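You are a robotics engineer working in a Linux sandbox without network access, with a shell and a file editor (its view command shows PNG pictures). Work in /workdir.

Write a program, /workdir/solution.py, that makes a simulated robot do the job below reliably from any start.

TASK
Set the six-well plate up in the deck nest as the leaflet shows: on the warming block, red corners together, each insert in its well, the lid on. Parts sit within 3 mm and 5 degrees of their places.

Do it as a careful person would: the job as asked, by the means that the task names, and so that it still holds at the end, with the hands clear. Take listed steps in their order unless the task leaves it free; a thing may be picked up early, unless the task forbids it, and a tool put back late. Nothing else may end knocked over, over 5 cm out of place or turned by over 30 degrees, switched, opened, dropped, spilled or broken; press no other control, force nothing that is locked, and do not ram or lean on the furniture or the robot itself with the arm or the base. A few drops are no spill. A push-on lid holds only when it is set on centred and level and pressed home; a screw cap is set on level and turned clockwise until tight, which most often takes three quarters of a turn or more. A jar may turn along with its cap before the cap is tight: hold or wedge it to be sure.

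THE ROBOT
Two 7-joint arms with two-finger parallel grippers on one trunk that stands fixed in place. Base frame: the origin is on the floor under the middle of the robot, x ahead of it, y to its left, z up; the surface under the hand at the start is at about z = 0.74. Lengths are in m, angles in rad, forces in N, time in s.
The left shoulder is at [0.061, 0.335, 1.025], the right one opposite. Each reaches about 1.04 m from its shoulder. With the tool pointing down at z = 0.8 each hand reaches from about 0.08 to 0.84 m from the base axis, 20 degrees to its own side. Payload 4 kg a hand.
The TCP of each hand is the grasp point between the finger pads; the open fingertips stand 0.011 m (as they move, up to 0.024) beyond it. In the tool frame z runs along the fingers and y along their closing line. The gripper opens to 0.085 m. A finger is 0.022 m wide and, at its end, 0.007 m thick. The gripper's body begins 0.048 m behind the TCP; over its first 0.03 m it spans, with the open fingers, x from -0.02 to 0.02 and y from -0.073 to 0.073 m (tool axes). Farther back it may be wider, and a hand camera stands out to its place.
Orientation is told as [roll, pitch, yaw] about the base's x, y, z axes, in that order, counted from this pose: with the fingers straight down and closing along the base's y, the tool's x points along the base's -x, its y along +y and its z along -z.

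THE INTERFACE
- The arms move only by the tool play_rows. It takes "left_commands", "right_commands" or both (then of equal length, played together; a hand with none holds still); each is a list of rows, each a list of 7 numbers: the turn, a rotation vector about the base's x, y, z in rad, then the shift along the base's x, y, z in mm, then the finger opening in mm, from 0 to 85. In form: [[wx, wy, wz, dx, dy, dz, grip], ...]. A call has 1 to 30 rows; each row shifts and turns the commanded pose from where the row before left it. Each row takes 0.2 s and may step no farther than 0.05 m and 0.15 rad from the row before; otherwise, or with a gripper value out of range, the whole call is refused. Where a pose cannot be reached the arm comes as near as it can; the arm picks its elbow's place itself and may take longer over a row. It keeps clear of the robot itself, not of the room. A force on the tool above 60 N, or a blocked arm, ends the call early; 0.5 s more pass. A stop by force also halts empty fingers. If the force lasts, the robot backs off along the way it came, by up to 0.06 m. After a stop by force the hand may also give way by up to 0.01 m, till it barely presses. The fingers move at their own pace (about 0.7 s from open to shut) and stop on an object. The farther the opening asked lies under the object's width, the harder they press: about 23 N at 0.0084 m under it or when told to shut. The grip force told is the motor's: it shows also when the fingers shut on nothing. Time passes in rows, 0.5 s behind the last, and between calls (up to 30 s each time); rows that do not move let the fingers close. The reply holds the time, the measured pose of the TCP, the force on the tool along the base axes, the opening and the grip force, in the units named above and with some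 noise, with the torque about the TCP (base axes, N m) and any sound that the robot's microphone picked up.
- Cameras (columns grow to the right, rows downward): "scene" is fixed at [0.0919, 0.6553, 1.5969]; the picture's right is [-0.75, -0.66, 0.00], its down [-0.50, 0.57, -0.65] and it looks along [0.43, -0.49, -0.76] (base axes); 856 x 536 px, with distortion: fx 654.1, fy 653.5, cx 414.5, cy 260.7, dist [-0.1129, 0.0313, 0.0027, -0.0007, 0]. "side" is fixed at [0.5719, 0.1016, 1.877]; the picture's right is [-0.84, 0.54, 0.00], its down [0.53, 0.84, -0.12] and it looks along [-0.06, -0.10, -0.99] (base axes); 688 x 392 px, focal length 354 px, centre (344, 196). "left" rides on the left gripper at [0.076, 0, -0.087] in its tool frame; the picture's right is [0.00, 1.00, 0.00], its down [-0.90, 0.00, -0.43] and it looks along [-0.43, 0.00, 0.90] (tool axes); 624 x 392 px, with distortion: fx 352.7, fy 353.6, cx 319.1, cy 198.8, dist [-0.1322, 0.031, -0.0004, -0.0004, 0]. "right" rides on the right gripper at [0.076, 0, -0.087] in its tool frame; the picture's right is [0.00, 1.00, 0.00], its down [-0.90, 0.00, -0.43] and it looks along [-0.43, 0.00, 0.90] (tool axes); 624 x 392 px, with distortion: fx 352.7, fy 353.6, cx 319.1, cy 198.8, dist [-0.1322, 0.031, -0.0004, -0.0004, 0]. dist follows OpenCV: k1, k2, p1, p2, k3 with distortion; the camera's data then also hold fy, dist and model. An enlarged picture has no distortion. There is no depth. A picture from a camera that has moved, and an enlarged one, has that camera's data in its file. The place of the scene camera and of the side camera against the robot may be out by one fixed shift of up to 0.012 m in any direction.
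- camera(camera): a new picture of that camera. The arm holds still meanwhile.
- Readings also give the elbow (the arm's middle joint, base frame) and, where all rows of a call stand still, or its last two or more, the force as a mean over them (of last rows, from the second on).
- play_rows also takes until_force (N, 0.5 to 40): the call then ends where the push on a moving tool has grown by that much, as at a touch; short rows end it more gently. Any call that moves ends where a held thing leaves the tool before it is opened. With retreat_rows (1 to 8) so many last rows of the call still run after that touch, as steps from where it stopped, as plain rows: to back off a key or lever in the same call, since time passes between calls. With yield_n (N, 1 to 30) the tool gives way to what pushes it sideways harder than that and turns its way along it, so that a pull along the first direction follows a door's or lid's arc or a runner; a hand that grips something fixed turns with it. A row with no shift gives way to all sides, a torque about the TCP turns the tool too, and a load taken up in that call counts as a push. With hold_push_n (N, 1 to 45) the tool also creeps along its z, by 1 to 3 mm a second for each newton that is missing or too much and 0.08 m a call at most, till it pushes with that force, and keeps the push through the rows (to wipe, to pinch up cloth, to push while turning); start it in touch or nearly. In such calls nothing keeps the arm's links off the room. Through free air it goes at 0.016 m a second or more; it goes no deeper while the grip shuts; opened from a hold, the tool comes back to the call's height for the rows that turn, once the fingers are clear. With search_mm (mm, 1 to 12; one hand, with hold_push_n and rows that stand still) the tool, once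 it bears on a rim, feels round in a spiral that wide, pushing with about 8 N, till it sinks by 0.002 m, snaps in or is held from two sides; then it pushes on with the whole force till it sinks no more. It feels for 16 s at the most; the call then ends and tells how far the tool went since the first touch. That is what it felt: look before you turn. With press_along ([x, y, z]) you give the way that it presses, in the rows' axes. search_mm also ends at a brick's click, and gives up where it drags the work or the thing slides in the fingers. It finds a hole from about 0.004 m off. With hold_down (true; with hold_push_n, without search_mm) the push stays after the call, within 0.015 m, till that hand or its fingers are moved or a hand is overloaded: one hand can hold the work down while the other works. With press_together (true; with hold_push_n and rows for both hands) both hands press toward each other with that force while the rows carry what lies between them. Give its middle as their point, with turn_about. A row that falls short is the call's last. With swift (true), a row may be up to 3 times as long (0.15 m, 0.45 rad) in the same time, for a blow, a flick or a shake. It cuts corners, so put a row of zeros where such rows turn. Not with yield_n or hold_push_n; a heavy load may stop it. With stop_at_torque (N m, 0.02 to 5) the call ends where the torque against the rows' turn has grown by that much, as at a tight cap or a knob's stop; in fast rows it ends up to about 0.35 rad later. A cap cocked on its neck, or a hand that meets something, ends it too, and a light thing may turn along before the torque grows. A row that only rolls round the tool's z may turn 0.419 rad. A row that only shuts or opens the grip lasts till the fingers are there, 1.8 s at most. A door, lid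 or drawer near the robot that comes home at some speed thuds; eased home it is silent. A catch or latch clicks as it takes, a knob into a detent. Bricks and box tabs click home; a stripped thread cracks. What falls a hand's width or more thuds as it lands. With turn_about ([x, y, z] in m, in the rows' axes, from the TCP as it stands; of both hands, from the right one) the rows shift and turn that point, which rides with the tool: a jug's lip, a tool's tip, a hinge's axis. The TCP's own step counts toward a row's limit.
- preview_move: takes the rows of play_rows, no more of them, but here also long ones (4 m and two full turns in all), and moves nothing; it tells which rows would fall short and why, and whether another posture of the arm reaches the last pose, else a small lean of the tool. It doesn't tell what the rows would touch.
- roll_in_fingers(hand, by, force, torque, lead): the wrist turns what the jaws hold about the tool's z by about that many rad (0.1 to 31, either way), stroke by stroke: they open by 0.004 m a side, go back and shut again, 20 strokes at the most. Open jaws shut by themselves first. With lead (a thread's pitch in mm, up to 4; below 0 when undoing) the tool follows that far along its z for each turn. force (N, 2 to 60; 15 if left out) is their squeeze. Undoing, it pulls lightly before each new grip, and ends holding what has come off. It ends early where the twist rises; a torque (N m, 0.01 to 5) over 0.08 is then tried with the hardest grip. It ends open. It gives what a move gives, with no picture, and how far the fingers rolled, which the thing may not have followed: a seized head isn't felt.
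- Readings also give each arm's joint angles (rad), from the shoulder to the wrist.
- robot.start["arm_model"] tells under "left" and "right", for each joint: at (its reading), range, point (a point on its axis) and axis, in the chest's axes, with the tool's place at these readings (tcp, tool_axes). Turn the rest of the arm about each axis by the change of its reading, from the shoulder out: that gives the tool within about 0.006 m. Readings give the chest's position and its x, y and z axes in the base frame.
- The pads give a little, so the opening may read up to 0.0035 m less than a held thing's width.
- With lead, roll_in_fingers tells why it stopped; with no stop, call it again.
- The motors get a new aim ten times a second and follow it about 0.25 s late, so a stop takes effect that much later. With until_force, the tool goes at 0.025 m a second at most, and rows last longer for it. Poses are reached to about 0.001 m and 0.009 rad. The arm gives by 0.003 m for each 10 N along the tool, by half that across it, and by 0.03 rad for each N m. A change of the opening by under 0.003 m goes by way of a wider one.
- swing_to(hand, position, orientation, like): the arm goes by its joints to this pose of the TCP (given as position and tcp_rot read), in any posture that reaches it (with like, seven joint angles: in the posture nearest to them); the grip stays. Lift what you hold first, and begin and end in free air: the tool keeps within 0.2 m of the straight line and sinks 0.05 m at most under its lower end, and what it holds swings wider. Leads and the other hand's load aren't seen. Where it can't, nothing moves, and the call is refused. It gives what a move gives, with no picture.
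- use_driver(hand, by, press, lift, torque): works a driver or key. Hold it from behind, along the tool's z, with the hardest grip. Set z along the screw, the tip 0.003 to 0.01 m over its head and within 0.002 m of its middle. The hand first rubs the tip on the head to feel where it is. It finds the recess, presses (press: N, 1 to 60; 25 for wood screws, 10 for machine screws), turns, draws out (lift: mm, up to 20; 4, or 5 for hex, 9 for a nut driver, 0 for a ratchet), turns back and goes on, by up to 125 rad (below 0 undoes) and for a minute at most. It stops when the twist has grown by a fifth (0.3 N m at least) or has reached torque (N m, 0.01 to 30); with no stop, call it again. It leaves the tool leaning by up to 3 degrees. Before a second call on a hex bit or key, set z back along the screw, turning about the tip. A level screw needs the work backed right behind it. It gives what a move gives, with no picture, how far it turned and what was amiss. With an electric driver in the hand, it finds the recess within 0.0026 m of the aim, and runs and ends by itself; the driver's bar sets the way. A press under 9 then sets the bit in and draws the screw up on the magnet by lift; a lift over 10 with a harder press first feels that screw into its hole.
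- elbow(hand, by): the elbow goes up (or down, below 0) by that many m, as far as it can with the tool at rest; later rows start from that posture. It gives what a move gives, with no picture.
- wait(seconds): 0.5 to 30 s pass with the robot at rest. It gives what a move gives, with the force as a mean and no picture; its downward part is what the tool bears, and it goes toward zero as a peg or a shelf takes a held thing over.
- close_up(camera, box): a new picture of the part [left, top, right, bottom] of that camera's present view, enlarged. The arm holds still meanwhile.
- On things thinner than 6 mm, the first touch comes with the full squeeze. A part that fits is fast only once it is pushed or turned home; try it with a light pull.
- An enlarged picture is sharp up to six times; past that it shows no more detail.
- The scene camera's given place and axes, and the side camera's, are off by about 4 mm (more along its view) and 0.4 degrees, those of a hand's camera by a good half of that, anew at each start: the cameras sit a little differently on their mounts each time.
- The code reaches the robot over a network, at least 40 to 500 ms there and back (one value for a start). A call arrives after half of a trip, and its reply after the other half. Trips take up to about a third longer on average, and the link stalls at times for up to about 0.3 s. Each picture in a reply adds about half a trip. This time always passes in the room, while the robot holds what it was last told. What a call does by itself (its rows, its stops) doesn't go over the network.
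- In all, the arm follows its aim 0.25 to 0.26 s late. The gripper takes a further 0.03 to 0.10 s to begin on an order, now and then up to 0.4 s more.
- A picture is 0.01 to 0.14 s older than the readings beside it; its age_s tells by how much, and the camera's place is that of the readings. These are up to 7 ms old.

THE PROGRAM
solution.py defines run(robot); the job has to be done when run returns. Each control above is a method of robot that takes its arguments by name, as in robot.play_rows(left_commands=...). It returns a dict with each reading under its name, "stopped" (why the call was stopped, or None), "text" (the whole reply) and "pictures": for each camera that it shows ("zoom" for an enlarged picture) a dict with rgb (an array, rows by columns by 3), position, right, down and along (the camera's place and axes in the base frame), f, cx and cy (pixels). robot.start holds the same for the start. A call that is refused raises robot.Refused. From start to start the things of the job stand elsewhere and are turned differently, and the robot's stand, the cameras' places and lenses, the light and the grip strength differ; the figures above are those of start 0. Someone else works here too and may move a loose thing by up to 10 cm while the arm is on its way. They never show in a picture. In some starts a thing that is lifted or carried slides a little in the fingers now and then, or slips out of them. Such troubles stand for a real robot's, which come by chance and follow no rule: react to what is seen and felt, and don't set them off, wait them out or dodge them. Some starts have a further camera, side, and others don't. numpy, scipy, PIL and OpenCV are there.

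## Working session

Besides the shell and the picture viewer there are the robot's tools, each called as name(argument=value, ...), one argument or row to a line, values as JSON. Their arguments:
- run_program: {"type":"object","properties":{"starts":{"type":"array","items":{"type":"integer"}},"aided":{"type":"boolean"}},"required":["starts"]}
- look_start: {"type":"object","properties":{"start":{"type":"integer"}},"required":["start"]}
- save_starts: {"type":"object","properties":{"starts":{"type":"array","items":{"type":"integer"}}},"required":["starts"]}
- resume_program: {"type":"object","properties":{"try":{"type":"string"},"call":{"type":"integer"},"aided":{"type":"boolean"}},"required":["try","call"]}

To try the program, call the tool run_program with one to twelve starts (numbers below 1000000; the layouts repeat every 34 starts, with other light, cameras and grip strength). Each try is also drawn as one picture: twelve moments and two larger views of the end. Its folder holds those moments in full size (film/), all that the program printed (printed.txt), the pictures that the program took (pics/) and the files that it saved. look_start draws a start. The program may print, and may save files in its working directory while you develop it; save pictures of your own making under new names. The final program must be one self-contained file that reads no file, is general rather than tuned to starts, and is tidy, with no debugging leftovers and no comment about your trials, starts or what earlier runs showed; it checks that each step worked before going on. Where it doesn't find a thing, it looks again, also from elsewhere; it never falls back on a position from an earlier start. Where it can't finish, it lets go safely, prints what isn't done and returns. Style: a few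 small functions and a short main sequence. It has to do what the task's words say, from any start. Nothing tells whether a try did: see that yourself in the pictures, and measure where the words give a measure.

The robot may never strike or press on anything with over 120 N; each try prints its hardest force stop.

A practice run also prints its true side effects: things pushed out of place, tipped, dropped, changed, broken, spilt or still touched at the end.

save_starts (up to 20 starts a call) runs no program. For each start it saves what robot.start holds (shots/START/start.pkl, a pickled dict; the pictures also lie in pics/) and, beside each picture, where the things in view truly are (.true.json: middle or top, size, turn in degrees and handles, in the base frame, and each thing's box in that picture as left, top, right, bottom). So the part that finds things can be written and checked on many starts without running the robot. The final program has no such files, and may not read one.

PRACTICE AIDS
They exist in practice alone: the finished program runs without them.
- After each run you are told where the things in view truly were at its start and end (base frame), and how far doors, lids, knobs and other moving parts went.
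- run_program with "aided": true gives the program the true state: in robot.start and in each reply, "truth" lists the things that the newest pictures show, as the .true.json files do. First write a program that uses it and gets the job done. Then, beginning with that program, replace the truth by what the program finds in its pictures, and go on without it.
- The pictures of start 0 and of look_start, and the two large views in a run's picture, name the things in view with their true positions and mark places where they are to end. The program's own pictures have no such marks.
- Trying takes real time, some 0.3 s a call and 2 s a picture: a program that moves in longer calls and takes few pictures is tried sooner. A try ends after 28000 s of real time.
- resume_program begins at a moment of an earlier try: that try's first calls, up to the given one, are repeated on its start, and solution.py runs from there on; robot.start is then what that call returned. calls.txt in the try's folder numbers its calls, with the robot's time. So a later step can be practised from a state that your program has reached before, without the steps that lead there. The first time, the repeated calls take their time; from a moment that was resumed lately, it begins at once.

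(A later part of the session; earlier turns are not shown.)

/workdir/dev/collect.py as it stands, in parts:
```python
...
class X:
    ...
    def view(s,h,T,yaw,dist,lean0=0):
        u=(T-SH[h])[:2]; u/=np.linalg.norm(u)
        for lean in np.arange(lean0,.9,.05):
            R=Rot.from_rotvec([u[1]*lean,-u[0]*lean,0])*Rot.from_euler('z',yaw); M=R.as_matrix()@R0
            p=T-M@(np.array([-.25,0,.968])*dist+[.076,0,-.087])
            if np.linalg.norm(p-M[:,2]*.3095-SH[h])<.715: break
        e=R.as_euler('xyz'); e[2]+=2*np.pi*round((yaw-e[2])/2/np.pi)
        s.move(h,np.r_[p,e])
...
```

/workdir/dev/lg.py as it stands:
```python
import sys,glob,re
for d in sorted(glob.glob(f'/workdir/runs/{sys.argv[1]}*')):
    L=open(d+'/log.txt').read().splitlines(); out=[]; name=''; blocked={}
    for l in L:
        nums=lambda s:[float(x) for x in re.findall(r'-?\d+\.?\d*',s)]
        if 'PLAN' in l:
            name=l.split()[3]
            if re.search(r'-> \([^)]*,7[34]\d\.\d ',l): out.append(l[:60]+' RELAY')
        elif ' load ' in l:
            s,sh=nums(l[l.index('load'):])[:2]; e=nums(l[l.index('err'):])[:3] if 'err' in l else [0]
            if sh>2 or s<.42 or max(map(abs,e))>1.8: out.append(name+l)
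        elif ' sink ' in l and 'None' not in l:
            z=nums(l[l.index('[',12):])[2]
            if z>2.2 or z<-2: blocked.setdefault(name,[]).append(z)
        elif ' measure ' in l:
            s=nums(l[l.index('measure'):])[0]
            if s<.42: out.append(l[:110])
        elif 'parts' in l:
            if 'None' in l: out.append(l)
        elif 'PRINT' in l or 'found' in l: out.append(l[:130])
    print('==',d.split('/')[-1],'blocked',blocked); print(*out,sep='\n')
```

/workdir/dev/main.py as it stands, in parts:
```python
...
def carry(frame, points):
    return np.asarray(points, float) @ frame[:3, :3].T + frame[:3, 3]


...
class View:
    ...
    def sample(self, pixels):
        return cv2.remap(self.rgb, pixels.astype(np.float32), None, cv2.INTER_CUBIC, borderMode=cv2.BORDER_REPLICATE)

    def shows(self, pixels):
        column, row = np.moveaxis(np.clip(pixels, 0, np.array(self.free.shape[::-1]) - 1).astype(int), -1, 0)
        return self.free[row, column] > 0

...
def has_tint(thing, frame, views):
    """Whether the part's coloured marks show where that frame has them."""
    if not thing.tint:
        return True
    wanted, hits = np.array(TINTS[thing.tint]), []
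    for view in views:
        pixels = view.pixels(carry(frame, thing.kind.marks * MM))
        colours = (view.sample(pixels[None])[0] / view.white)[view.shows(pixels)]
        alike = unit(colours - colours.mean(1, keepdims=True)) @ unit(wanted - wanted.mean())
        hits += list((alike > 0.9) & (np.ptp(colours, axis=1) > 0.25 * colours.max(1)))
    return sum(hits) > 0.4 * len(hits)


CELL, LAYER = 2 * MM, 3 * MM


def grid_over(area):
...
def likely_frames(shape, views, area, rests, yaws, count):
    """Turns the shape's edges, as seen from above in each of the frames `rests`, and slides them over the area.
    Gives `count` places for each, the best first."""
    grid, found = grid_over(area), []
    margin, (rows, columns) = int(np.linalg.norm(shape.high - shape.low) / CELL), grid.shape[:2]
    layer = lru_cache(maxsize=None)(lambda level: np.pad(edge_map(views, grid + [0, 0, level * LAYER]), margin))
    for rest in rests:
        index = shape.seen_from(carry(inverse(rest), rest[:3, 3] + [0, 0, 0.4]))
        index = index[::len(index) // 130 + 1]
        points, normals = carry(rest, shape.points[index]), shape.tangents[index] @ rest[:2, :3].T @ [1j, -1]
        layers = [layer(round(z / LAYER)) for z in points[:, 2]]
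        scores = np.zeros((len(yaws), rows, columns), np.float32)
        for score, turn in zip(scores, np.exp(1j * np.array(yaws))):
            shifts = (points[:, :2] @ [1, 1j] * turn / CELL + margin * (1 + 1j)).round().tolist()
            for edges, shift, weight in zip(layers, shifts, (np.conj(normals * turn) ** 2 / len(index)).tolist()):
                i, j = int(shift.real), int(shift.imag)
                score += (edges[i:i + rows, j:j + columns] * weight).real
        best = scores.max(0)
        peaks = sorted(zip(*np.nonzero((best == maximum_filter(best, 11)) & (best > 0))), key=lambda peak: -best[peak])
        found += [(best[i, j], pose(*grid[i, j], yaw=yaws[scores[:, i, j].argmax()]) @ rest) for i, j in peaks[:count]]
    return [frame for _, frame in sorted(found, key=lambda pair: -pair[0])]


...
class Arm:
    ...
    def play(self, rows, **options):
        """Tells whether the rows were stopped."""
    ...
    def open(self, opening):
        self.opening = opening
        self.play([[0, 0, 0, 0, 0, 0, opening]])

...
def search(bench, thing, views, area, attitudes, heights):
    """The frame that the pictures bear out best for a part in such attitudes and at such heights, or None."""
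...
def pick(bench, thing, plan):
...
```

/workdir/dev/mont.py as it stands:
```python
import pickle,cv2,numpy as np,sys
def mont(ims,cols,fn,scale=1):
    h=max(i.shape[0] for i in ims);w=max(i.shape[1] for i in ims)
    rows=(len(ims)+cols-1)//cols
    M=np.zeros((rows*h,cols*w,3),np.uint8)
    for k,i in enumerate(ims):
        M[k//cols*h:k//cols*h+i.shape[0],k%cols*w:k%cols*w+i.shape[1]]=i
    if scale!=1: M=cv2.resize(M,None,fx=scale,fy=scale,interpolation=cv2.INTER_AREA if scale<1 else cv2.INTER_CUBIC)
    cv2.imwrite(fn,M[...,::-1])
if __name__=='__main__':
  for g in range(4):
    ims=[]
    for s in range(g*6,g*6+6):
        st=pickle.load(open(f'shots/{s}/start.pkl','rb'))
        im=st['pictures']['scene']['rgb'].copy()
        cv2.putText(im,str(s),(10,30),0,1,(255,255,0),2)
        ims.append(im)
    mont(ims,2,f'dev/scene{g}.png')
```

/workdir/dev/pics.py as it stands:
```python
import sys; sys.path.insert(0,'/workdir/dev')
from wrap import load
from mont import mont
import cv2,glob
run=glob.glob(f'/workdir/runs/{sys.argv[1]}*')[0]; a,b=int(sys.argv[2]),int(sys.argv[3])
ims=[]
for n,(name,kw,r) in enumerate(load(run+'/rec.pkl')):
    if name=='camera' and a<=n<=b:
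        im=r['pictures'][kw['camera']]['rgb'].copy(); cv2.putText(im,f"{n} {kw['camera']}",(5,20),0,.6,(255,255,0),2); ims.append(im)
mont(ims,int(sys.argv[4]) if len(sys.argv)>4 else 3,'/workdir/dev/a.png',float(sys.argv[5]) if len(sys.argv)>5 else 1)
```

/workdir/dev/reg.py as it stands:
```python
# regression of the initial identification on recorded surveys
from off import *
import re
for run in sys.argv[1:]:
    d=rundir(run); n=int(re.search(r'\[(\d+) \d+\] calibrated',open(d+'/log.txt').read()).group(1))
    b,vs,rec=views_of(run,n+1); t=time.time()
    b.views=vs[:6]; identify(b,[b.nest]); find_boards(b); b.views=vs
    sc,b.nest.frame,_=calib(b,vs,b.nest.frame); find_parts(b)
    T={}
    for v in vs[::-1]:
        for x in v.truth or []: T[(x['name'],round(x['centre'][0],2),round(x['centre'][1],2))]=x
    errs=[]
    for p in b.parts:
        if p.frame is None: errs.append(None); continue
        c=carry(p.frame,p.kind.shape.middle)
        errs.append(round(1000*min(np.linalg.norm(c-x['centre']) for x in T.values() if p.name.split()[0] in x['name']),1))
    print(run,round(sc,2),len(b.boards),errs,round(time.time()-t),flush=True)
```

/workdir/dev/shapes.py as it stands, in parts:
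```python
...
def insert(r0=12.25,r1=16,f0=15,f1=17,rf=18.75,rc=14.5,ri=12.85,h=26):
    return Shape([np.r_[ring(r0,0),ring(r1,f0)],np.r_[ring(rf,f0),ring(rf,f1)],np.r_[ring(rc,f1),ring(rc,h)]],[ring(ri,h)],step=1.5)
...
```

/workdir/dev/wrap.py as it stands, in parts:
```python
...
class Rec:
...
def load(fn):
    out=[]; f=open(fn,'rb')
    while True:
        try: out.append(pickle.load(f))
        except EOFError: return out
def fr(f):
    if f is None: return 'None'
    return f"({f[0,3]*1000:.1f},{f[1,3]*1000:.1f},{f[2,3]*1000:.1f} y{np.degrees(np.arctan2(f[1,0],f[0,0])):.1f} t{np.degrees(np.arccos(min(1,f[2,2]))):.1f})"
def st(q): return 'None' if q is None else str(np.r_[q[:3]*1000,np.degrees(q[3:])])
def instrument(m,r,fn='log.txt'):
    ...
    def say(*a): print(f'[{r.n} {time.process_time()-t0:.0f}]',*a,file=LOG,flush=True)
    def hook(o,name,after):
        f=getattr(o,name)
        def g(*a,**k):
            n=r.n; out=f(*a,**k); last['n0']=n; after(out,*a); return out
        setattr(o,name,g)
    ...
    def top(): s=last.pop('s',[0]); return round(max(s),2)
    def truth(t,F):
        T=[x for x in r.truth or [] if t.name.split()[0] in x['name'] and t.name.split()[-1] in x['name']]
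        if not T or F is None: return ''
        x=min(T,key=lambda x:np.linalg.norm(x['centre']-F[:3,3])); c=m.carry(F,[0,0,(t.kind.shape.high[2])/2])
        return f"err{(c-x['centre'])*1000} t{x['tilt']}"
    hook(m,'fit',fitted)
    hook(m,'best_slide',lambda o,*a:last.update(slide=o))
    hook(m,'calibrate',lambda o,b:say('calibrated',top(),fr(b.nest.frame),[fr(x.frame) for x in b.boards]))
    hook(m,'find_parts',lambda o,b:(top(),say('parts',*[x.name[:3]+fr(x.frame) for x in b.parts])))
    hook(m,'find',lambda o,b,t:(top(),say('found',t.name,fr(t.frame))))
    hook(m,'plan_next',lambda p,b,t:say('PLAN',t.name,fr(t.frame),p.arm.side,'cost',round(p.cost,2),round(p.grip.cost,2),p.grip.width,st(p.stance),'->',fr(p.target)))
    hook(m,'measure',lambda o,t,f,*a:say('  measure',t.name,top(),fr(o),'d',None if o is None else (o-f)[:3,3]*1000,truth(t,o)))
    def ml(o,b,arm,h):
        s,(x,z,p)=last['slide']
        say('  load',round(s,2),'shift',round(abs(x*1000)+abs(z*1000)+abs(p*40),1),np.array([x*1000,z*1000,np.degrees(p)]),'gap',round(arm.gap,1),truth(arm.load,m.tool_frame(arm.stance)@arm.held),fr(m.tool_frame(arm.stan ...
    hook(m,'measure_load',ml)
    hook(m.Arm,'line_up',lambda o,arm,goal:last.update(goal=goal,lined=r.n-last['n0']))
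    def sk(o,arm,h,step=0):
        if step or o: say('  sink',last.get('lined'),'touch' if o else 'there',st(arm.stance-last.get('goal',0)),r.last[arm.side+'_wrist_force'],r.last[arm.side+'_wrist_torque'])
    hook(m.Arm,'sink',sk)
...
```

```bash
cd /workdir/dev && python - <<'E'
s=open('main.py').read()
def rep(a,b,n=1):
    global s
    assert s.count(a)==n,(s.count(a),a)
    s=s.replace(a,b)
rep('''    margin, (rows, columns) = int(np.linalg.norm(shape.high - shape.low) / CELL), grid.shape[:2]
''','''    radius = max(np.hypot(*carry(rest, shape.points)[:, :2].T).max() for rest in rests)
    margin, (rows, columns) = int(radius / CELL) + 2, grid.shape[:2]
''')
rep('''        index = index[::len(index) // 130 + 1]
''','''        index = index[np.abs(shape.tangents[index] @ rest[2, :3]) < 0.9]
        index = index[::len(index) // 130 + 1]
''')
rep('''    for view in views:
        pixels = view.pixels(grid)
        shown = view.shows(pixels)
        along_x, along_y = np.gradient(view.sample(pixels), axis=(0, 1))
        slope = np.sum((along_x + 1j * along_y) ** 2, 2)
        total += shown * slope / (np.abs(slope) + 5.0 ** 2)
        count += shown
''','''    for view in views:
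        rough = np.argwhere(view.shows(view.pixels(grid[::8, ::8]))) * 8
        if len(rough):
            part = tuple(slice(max(low - 8, 0), high + 8) for low, high in zip(rough.min(0), rough.max(0)))
            pixels = view.pixels(grid[part])
            shown = view.shows(pixels)
            along_x, along_y = np.gradient(view.sample(pixels), axis=(0, 1))
            slope = np.sum((along_x + 1j * along_y) ** 2, 2)
            total[part] += shown * slope / (np.abs(slope) + 5.0 ** 2)
            count[part] += shown
''')
open('main.py','w').write(s)

s=open('wrap.py').read()
rep("c=m.carry(F,[0,0,(t.kind.shape.high[2])/2])","c=m.carry(F,t.kind.shape.middle)")
rep("x=min(T,key=lambda x:np.linalg.norm(x['centre']-F[:3,3])); c=m.carry(F,t.kind.shape.middle)","c=m.carry(F,t.kind.shape.middle); x=min(T,key=lambda x:np.linalg.norm(x['centre']-c))")
rep("say('found',t.name,fr(t.frame))))","say('found',t.name,fr(t.frame),truth(t,t.frame))))\n    hook(m,'search',lambda o,b,t,v,a,att,h:say('  search',len(v),len(att),len(h),top(),fr(o),truth(t,o)))")
rep("""    hook(m,'plan_next',lambda p,b,t:say('PLAN',t.name,fr(t.frame),p.arm.side,'cost',round(p.cost,2),round(p.grip.cost,2),p.grip.width,st(p.stance),'->',fr(p.target)))
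""","""    def pl(p,b,t):
        if not p.grip: return say('PLAN',t.name,fr(t.frame),'none')
        say('PLAN',t.name,fr(t.frame),p.arm.side,'cost',round(p.cost,2),round(p.grip.cost,2),p.grip.width,st(p.stance),'->',fr(p.target@p.grip.rest))
    hook(m,'plan_next',pl); hook(m,'plan_turnover',pl)
    hook(m,'let_go',lambda o,arm:say('  let go',st(arm.stance)))
""")
rep("def sk(o,arm,h,step=0):","def sk(o,arm,goal,h,step=0):")
rep("st(arm.stance-last.get('goal',0))","st(arm.stance-goal)")
s+='''
def inject(m,say,chance,first=0.0,limit=99):
    """dev only: opens the fingers at a random moment of a carry"""
    dice=np.random.default_rng(); play=m.Arm.play; pick=m.pick; state={'armed':False,'done':set()}
    def p2(b,t,plan):
        pick(b,t,plan); state['armed']=t not in state['done'] and len(state['done'])<limit and dice.random()<chance.get(t.name.split()[-1],0)
    def play2(arm,rows,**o):
        if state['armed'] and arm.load and not o and len(rows)>6:
            state['armed']=False; state['done'].add(arm.load)
            R=np.array(rows); d=np.cumsum(np.linalg.norm(R[:,3:6],axis=1)); k=int(np.searchsorted(d,d[-1]*dice.uniform(first,1)))+1
            rows=[list(r) for r in rows[:k+2]]
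            for r in rows[-2:]: r[6]=min(85,arm.grip.width+12)
            play(arm,rows); play(arm,[[0,0,0,0,0,0,rows[-1][6]]]*2); say('DROPPED',arm.load.name,st(arm.stance))
            return play(arm,[[0,0,0,0,0,0,0]])
        return play(arm,rows,**o)
    m.pick=p2; m.Arm.play=play2
'''
open('wrap.py','w').write(s)
s=open('lg.py').read()
rep("if re.search(r'-> \\([^)]*,7[34]\\d\\.\\d ',l): out.append(l[:60]+' RELAY')","if 'none' in l or ' 37.6 ' in l: out.append(l[:200])\n            elif re.search(r'-> \\([^)]*,7[34]\\d\\.\\d ',l): out.append(l[:60]+' RELAY')")
rep("elif ' sink ' in l and 'None' not in l:","elif ' sink ' in l and 'None' not in l and name:")
rep("or 'found' in l:","or 'found' in l or 'DROPPED' in l or (len(sys.argv)>2 and 'search' in l):")
open('lg.py','w').write(s)
E
cat > /workdir/solution.py <<'E'
import sys; sys.path.insert(0,'/workdir/dev')
from wrap import *
import importlib, main as m
def run(robot):
    importlib.reload(m); r=Rec(robot); say=instrument(m,r); inject(m,say,{'insert':1}); m.run(r)
E
python reg.py 014_start8 013_start2
```

```text
014_start8 0.75 2 [np.float64(0.3), np.float64(0.6), np.float64(0.7), np.float64(0.4), np.float64(0.5), np.float64(0.5), np.float64(0.3), np.float64(0.2), np.float64(0.7)] 35
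013_start2 0.71 2 [np.float64(0.7), np.float64(0.5), np.float64(0.5), np.float64(0.2), np.float64(0.2), np.float64(0.2), np.float64(0.3), np.float64(0.5), np.float64(0.7)] 37
```

run_program(
  starts=[20,36],
  aided=true,
)

```text
start 20: the program ran to its end; ended at 1140 s after 445 calls; force stops 0; side effects: none; picture: runs/016_start20/film.png
truly, at the start (base frame, m): warming block middle [0.545, 0.242, 0.745], turned 0.0 degrees; six-well plate middle [0.769, 0.238, 0.75], turned -116.0 degrees; blue well insert middle [0.629, -0.139, 0.753], turned 112.0 degrees; yellow well insert middle [0.804, -0.035, 0.753], turned -85.0 degrees; green well insert middle [0.539, 0.09, 0.753], turned 118.0 degrees; green well insert middle [0.7, -0.381, 0.753], turned -163.0 degrees; blue well insert middle [0.511, -0.178, 0.753], turned 36.0 degrees; yellow well insert middle [0.612, 0.141, 0.753], turned 173.0 degrees; deep lid middle [0.733, -0.234, 0.764], turned -10.0 degrees
truly, at the end (base frame, m): warming block middle [0.659, 0.021, 0.791], turned -90.0 degrees; six-well plate middle [0.659, 0.021, 0.806], turned -90.0 degrees; blue well insert middle [0.678, 0.06, 0.814], turned 108.0 degrees; yellow well insert middle [0.678, 0.02, 0.821], turned -161.0 degrees; green well insert middle [0.539, 0.09, 0.753], turned 118.0 degrees; green well insert middle [0.7, -0.381, 0.753], turned -163.0 degrees; blue well insert middle [0.639, 0.02, 0.814], turned -40.0 degrees; yellow well insert middle [0.612, 0.141, 0.753], turned 173.0 degrees; deep lid middle [0.733, -0.234, 0.764], turned -10.0 degrees
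129 Trying again: the blue insert slipped out of the fingers.
293 Trying again: the blue insert slipped out of the fingers.
346 Trying again: the yellow insert slipped out of the fingers.
367 Trying again: no hand can get at the yellow insert.
386 Trying again: no hand can get at the yellow insert.
405 Trying again: no hand can get at the yellow insert.
424 Trying again: no hand can get at the yellow insert.
443 Trying again: no hand can get at the yellow insert.
445 Not in place: yellow insert, yellow insert, green insert, green insert, lid

start 36: the program ran to its end; ended at 989 s after 389 calls; force stops 0; side effects: none; picture: runs/016_start36/film.png
truly, at the start (base frame, m): warming block middle [0.538, 0.184, 0.745], turned 110.0 degrees; six-well plate middle [0.692, 0.15, 0.75], turned -97.0 degrees; blue well insert middle [0.451, -0.087, 0.753], turned 138.0 degrees; yellow well insert middle [0.768, -0.009, 0.753], turned -102.0 degrees; green well insert middle [0.563, -0.134, 0.753], turned 94.0 degrees; green well insert middle [0.543, -0.001, 0.753], turned 25.0 degrees; blue well insert middle [0.716, -0.414, 0.753], turned -77.0 degrees; yellow well insert middle [0.48, -0.003, 0.753], turned 95.0 degrees; deep lid middle [0.724, -0.271, 0.764], turned -138.0 degrees; cracked shelf middle [0.674, -0.567, 0.757], turned -178.0 degrees
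truly, at the end (base frame, m): warming block middle [0.66, -0.03, 0.791], turned 90.0 degrees; six-well plate middle [0.661, -0.031, 0.806], turned -90.0 degrees; blue well insert middle [0.641, -0.031, 0.814], turned 156.0 degrees; yellow well insert middle [0.755, 0.008, 0.756], turned -130.0 degrees; green well insert middle [0.563, -0.134, 0.753], turned 94.0 degrees; green well insert middle [0.543, -0.001, 0.753], turned 25.0 degrees; blue well insert middle [0.68, 0.009, 0.814], turned 114.0 degrees; yellow well insert middle [0.48, -0.003, 0.753], turned 95.0 degrees; deep lid middle [0.724, -0.271, 0.764], turned -138.0 degrees
68 Trying again: the warming block is no longer where it was.
149 Trying again: the blue insert slipped out of the fingers.
201 Trying again: the blue insert slipped out of the fingers.
263 Trying again: the yellow insert slipped out of the fingers.
284 Trying again: no hand can get at the yellow insert.
306 Trying again: no hand can get at the yellow insert.
328 Trying again: no hand can get at the yellow insert.
364 Trying again: the left arm does not come to rest on its aim.
387 Trying again: no hand can get at the yellow insert.
389 Not in place: yellow insert, yellow insert, green insert, green insert, lid
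```

```bash
cd /workdir && python dev/lg.py 016 s
```

```text
== 016_start20 blocked {'warming': [13.1]}
warming[74 39]   load 0.76 shift 3.4 [-0.6  2.8  0.0] gap 49.9 err[-0.3 -0.5  0.1] t0  t0.1)
[128 53] DROPPED blue insert [667.9  70.4 905.9  -0.1   8.5 104.8]
[129 53] PRINT Trying again: the blue insert slipped out of the fingers.
[139 57]   search 3 8 1 0.39 (635.5,-155.0,761.7 y-85.5 t158.2) err[ 3.9  4.8 -3.3] t180
[149 64]   search 3 8 10 0.56 (632.6,-155.0,766.2 y-88.5 t179.2) err[ 0.5 -0.1  0.3] t180
[149 64] found blue insert (632.6,-155.0,766.2 y-88.5 t179.2) err[ 0.5 -0.1  0.3] t180
[149 71] PLAN blue insert (632.6,-155.0,766.2 y-88.5 t179.2) right cost 0.74 0.4 37.6 [ 627.7 -150.3  767.8   -0.9  -33.6  -42.9] -> (635.3,-141.7,764.3 y91.5 t114.8)
[174 77]   search 3 8 1 0.43 (641.8,-133.4,768.1 y-48.1 t147.3) err[-0.6  0.0 -0.8] t114
[183 83]   search 3 8 10 0.62 (645.8,-137.2,763.3 y-51.4 t115.4) err[ 0.1 -0.5 -0.3] t114
[183 83] found blue insert (645.8,-137.2,763.3 y-51.4 t115.4) err[ 0.1 -0.5 -0.3] t114
[183 86] PLAN blue insert (645.8,-137.2,763.3 y-51.4 t115.4) right cost 0.66 0.0 37.6 [ 632.5 -123.6  774.0   -4.0  -15.2  -42.2] -> (642.5,-139.4,752.5 y-51.4 t69.1)
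[206 92]   search 3 8 1 0.63 (642.4,-137.9,752.9 y141.6 t73.9) err[-0.4 -0.3  0.5] t72
[215 96]   search 3 8 10 0.56 (642.5,-138.0,752.2 y136.4 t73.2) err[-0.4 -0.4 -0.1] t72
[215 96] found blue insert (642.5,-138.0,752.2 y136.4 t73.2) err[-0.4 -0.4 -0.1] t72
[215 98] PLAN blue insert (642.5,-138.0,752.2 y136.4 t73.2) right cost 2.03 0.0 37.6 [ 627.4 -119.0  772.4   -2.2  -30.2  -48.8] -> (635.0,-130.0,740.3 y136.4 t0.0)
[242 101]   search 3 8 1 0.69 (634.8,-130.4,739.7 y91.9 t0.5) err[-0.2 -0.3 -0.4] t0
[251 106]   search 3 8 10 0.79 (635.1,-130.3,739.6 y-39.0 t0.3) err[-0.0 -0.3 -0.5] t0
[251 106] found blue insert (635.0,-130.3,739.6 y-38.6 t0.0) err[-0.0 -0.3 -0.5] t0
[292 114] DROPPED blue insert [ 512.2 -176.3  903.7   -0.1    0.0  -84.0]
[293 114] PRINT Trying again: the blue insert slipped out of the fingers.
[303 118]   search 3 8 1 0.67 (523.8,-171.6,740.1 y160.9 t0.2) err[-0.2  0.3  0.0] t0
[312 123]   search 3 8 10 0.73 (524.0,-171.7,739.9 y46.0 t0.5) err[-0.1  0.2 -0.2] t0
[312 123] found blue insert (523.9,-171.9,739.9 y45.7 t0.0) err[-0.1  0.1 -0.2] t0
[345 137] DROPPED yellow insert [ 665.8   12.3  905.0    0.2   17.0 -225.1]
[346 137] PRINT Trying again: the yellow insert slipped out of the fingers.
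[358 140]   search 3 8 1 0 None 
[358 150]   search 3 8 10 0.62 (674.1,11.5,812.9 y65.6 t49.3) err[0.6 0.2 0.3] t48
[367 154]   search 3 8 10 0.6 (674.1,11.8,812.7 y69.6 t49.1) err[0.7 0.4 0.1] t48
[367 154] found yellow insert (674.1,11.8,812.7 y69.6 t49.1) err[0.7 0.4 0.1] t48
[367 168] PLAN yellow insert (674.1,11.8,812.7 y69.6 t49.1) none
[367 168] PRINT Trying again: no hand can get at the yellow insert.
[377 171]   search 3 8 1 0 None 
[377 180]   search 3 8 10 0.59 (674.3,11.7,812.1 y69.3 t49.0) err[ 0.7  0.3 -0.4] t48
[386 187]   search 3 8 10 0.6 (674.0,11.7,812.2 y64.9 t49.2) err[ 0.5  0.3 -0.4] t48
[386 187] found yellow insert (674.0,11.7,812.2 y64.9 t49.2) err[ 0.5  0.3 -0.4] t48
[386 206] PLAN yellow insert (674.0,11.7,812.2 y64.9 t49.2) none
[386 206] PRINT Trying again: no hand can get at the yellow insert.
[396 210]   search 3 8 1 0 None 
[396 225]   search 3 8 10 0.6 (674.2,11.7,812.6 y66.3 t49.0) err[0.7 0.3 0.0] t48
[405 231]   search 3 8 10 0.59 (673.9,11.7,812.4 y69.0 t49.2) err[ 0.4  0.3 -0.2] t48
[405 231] found yellow insert (673.9,11.7,812.4 y69.0 t49.2) err[ 0.4  0.3 -0.2] t48
[405 252] PLAN yellow insert (673.9,11.7,812.4 y69.0 t49.2) none
[405 252] PRINT Trying again: no hand can get at the yellow insert.
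[415 256]   search 3 8 1 0 None 
[415 269]   search 3 8 10 0.58 (673.9,11.7,812.2 y72.9 t49.3) err[ 0.5  0.4 -0.4] t48
[424 273]   search 3 8 10 0.6 (674.1,11.5,812.5 y66.8 t49.0) err[ 0.6  0.2 -0.1] t48
[424 273] found yellow insert (674.1,11.5,812.5 y66.8 t49.0) err[ 0.6  0.2 -0.1] t48
[424 289] PLAN yellow insert (674.1,11.5,812.5 y66.8 t49.0) none
[424 289] PRINT Trying again: no hand can get at the yellow insert.
[434 293]   search 3 8 1 0 None 
[434 307]   search 3 8 10 0.58 (673.9,11.6,812.0 y68.3 t49.3) err[ 0.4  0.3 -0.6] t48
[443 313]   search 3 8 10 0.6 (673.9,11.5,812.4 y66.4 t49.1) err[ 0.4  0.1 -0.2] t48
[443 313] found yellow insert (673.9,11.5,812.4 y66.4 t49.1) err[ 0.4  0.1 -0.2] t48
[443 332] PLAN yellow insert (673.9,11.5,812.4 y66.4 t49.1) none
[443 332] PRINT Trying again: no hand can get at the yellow insert.
[445 332] PRINT Not in place: yellow insert, yellow insert, green insert, green insert, lid
== 016_start36 blocked {}
[68 41]   measure warming block 0.06 None d None 
[68 41] PRINT Trying again: the warming block is no longer where it was.
[79 43]   search 3 1 1 0.74 (522.0,277.1,740.1 y-69.3 t0.2) err[ 0.0  0.0 -0.1] t0
[88 59]   search 3 13 10 0.78 (522.1,276.9,739.5 y110.8 t0.3) err[ 0.1 -0.1 -0.7] t0
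[88 59] found warming block (522.1,276.9,739.5 y110.8 t0.0) err[ 0.1 -0.1 -0.7] t0
[148 75] DROPPED blue insert [ 694.0 -234.7  905.2    0.0    8.5  -76.5]
[149 75] PRINT Trying again: the blue insert slipped out of the fingers.
[159 79]   search 3 8 1 0.7 (531.5,-368.7,740.1 y44.3 t1.4) err[-0.5 -0.1  0.0] t0
[168 86]   search 3 8 10 0.79 (531.8,-369.4,740.3 y136.3 t0.4) err[-0.1 -0.4  0.2] t0
[168 86] found blue insert (531.9,-369.3,740.3 y136.2 t0.0) err[-0.1 -0.3  0.2] t0
[200 97] DROPPED blue insert [ 469.4  -81.9  902.2    0.1    0.0 -105.1]
[201 97] PRINT Trying again: the blue insert slipped out of the fingers.
[211 100]   search 3 8 1 0.76 (453.0,-85.8,739.9 y68.8 t0.2) err[ 0.0  0.2 -0.2] t0
[220 104]   search 3 8 10 0.85 (452.9,-85.9,740.0 y-38.3 t0.1) err[-0.1  0.2 -0.1] t0
[220 104] found blue insert (453.0,-85.8,740.0 y-38.1 t0.0) err[-0.0  0.2 -0.1] t0
[262 119] DROPPED yellow insert [ 764.4   -9.9  904.1    0.1   17.2 -173.4]
[263 119] PRINT Trying again: the yellow insert slipped out of the fingers.
[273 122]   search 3 8 1 0.64 (762.4,-2.2,752.6 y150.7 t73.9) err[-0.1 -0.4  0.2] t72
[284 128]   search 3 8 10 0.54 (762.4,-2.2,752.1 y116.8 t73.4) err[-0.1 -0.3 -0.2] t72
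[284 128] found yellow insert (762.4,-2.2,752.1 y116.8 t73.4) err[-0.1 -0.3 -0.2] t72
[284 143] PLAN yellow insert (762.4,-2.2,752.1 y116.8 t73.4) none
[284 143] PRINT Trying again: no hand can get at the yellow insert.
[295 146]   search 3 8 1 0.65 (762.2,-2.2,753.6 y149.2 t74.1) err[-0.3 -0.3  1.1] t72
[306 151]   search 3 8 10 0.54 (762.3,-2.2,752.3 y134.3 t73.2) err[-0.2 -0.3  0.0] t72
[306 151] found yellow insert (762.3,-2.2,752.3 y134.3 t73.2) err[-0.2 -0.3  0.0] t72
[306 166] PLAN yellow insert (762.3,-2.2,752.3 y134.3 t73.2) none
[306 166] PRINT Trying again: no hand can get at the yellow insert.
[317 170]   search 3 8 1 0.64 (762.0,-2.2,753.1 y145.0 t73.7) err[-0.4 -0.3  0.7] t72
[328 174]   search 3 8 10 0.55 (762.3,-2.0,752.2 y130.2 t73.3) err[-0.2 -0.2 -0.1] t72
[328 174] found yellow insert (762.3,-2.0,752.2 y130.2 t73.3) err[-0.2 -0.2 -0.1] t72
[328 187] PLAN yellow insert (762.3,-2.0,752.2 y130.2 t73.3) none
[328 187] PRINT Trying again: no hand can get at the yellow insert.
[339 190]   search 3 8 1 0.64 (762.2,-2.0,752.3 y147.2 t73.5) err[-0.3 -0.2  0.0] t72
[350 195]   search 3 8 10 0.55 (762.0,-2.1,752.5 y124.3 t73.3) err[-0.4 -0.3  0.2] t72
[350 195] found yellow insert (762.0,-2.1,752.5 y124.3 t73.3) err[-0.4 -0.3  0.2] t72
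[350 203] PLAN yellow insert (762.0,-2.1,752.5 y124.3 t73.3) left cost 4.39 0.4 37.6 [754.9  14.2 775.0  14.3  17.9 135.7] -> (491.8,-90.0,752.4 y124.3 t69.1)
[364 203] PRINT Trying again: the left arm does not come to rest on its aim.
[376 208]   search 3 8 1 0.65 (762.4,-2.2,752.2 y146.9 t73.6) err[-0.1 -0.4 -0.1] t72
[387 215]   search 3 8 10 0.54 (762.4,-2.0,752.3 y157.0 t73.3) err[-0.0 -0.2  0.0] t72
[387 215] found yellow insert (762.4,-2.0,752.3 y157.0 t73.3) err[-0.0 -0.2  0.0] t72
[387 234] PLAN yellow insert (762.4,-2.0,752.3 y157.0 t73.3) none
[387 234] PRINT Trying again: no hand can get at the yellow insert.
[389 234] PRINT Not in place: yellow insert, yellow insert, green insert, green insert, lid
```

```bash
cd /workdir && python - <<'E'
import sys; sys.path.insert(0,'dev')
from wrap import *
np.set_printoptions(precision=2)
rec=load('runs/016_start36/rec.pkl')
for n in range(350,366):
    name,kw,r=rec[n]
    if name=='play_rows':
        rows=np.array(kw.get('left_commands',kw.get('right_commands')))
        print(n,list(kw),len(rows),rows[:,:3].sum(0)*57.3,rows[:,3:6].sum(0),r['stopped'],np.array(r['left_position'])*1000,np.degrees(r['left_tcp_rot']),np.array(r['left_joint angles']),np.array(r['left_wrist_force']))
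print(rec[357][2]['text'])
E
python dev/pics.py 016_start36 345 356 2 0.8
```

```text
351 ['left_commands'] 30 [-16.48  22.96 113.45] [ 5.92 -0.20  0.00] None [740.20  26.60 910.70] [-4.81 -4.87 35.52] [ 0.43  1.29 -0.12  0.04  0.15  1.70  2.10] [ 0.00 -0.40  0.00]
352 ['left_commands'] 7 [-0.79 -0.08  2.59] [ 15.94  -4.49 -95.88] None [755.50  22.20 814.70] [-5.39 -4.41 37.82] [ 0.41  1.34 -0.11  0.23  0.13  1.45  2.05] [ 0.10 -0.10 -0.10]
355 ['left_commands', 'until_force'] 28 [-18.62  18.13  96.13] [ 6.62 -1.43  0.00] None [754.50  22.20 815.60] [-4.87 -3.38 43.37] [ 0.42  1.42 -0.08  0.04  0.11  1.58  1.96] [ 0.10 -0.10  0.60]
356 ['left_commands', 'until_force'] 26 [-18.84  16.98  90.46] [ 7.62 -1.33  0.00] None [752.00  23.40 813.90] [-4.70 -2.64 47.78] [0.42 1.42 0.01 0.04 0.01 1.59 1.89] [ 0.70 -0.10  0.40]
357 ['left_commands', 'until_force'] 25 [-19.02  16.28  85.94] [10.12 -2.53  0.00] None [749.00  24.60 813.40] [-4.30 -1.78 51.80] [ 0.42  1.42  0.13  0.03 -0.12  1.61  1.82] [ 0.20 -0.20  0.40]
358 ['left_commands', 'until_force'] 24 [-18.95  15.43  81.85] [13.12 -3.73  0.00] None [747.30  25.90 812.70] [-4.07 -1.09 56.09] [ 0.42  1.42  0.22  0.04 -0.21  1.61  1.75] [ 0.40  0.20 -0.10]
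359 ['left_commands', 'until_force'] 23 [-19.05  14.69  77.47] [14.82 -5.03  0.00] None [747.00  28.90 814.20] [-4.01 -0.23 60.50] [ 0.41  1.42  0.31  0.04 -0.31  1.62  1.68] [3.90 1.70 1.60]
360 ['left_commands', 'until_force'] 22 [-18.99  14.13  72.93] [15.12 -8.03  0.00] None [745.80  30.80 813.50] [-3.72  0.92 64.92] [ 0.41  1.42  0.33  0.04 -0.34  1.63  1.61] [4.20 2.20 1.60]
361 ['left_commands', 'until_force'] 21 [-18.58  13.41  68.39] [16.32 -9.93  0.00] None [742.80  31.10 813.60] [-2.98  2.12 70.13] [ 0.40  1.42  0.40  0.03 -0.43  1.64  1.52] [4.00 2.20 1.60]
362 ['left_commands', 'until_force'] 20 [-18.09  12.23  63.11] [ 19.32 -10.23   0.00] None [741.90  34.40 812.70] [-2.18  3.21 74.89] [ 0.39  1.42  0.42  0.04 -0.47  1.65  1.45] [5.60 6.30 2.50]
363 ['left_commands', 'until_force'] 18 [-17.53  11.10  58.34] [ 20.22 -13.53   0.00] None [741.90  37.30 812.20] [-1.49  4.70 80.10] [ 0.38  1.42  0.44  0.03 -0.51  1.65  1.37] [3.80 8.10 2.60]
364 ['left_commands', 'until_force'] 17 [-16.60  10.17  53.05] [ 20.22 -16.43   0.00] stopped in row 5 (left hand): the force on the tool changed by as much as was asked; the commanded pose now lies on the row's line, as far along as the tool got [741.20  36.70 812.90] [-0.80  5.79 84.00] [ 0.38  1.42  0.48  0.04 -0.57  1.66  1.31] [2.50 1.20 1.80]
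365 ['left_commands'] 5 [0.00 0.00 0.00] [ 0.00  0.00 40.00] None [738.20  37.20 847.40] [-1.32  5.67 83.77] [ 0.38  1.37  0.55  0.03 -0.64  1.70  1.30] [-1.00  0.20  0.90]
clock: 884.6
left_position: [0.749, 0.0246, 0.8134]
left_tcp_rot: [-0.075, -0.031, 0.904]
left_wrist_force: [0.2, -0.2, 0.4]
left_wrist_torque: [0.03, 0.02, 0.01]
left_finger_gap: 0.0524
left_grasp_force: 0.0
left_joint angles: [0.422, 1.422, 0.131, 0.033, -0.12, 1.606, 1.822]
left_elbow: [0.4388, 0.1593, 1.0897]
left hand out of reach, approached as far as the arm can: row 5 (row 5: joint 4 at its end (1 is at the shoulder); short by 0.003 m and 0.052 rad)
right_position: [0.3201, -0.4608, 1.0601]
right_tcp_rot: [-0.002, -0.004, -1.405]
right_wrist_force: [0.0, 0.2, 0.3]
right_wrist_torque: [-0.01, 0.0, -0.02]
right_finger_gap: 0.085
right_grasp_force: 0.0
right_joint angles: [0.23, -0.065, 0.661, 1.866, 0.045, 1.326, 2.154]
right_elbow: [0.0381, -0.3417, 1.4433]
left joints allow a turn about the tool's z of: [1.222, -4.887]
chest position: [-0.0, -0.0001, 1.025]
chest axes: [[1.0, 0.0, 0.0], [0.0, 1.0, 0.0], [0.0, 0.0, 1.0]]
```

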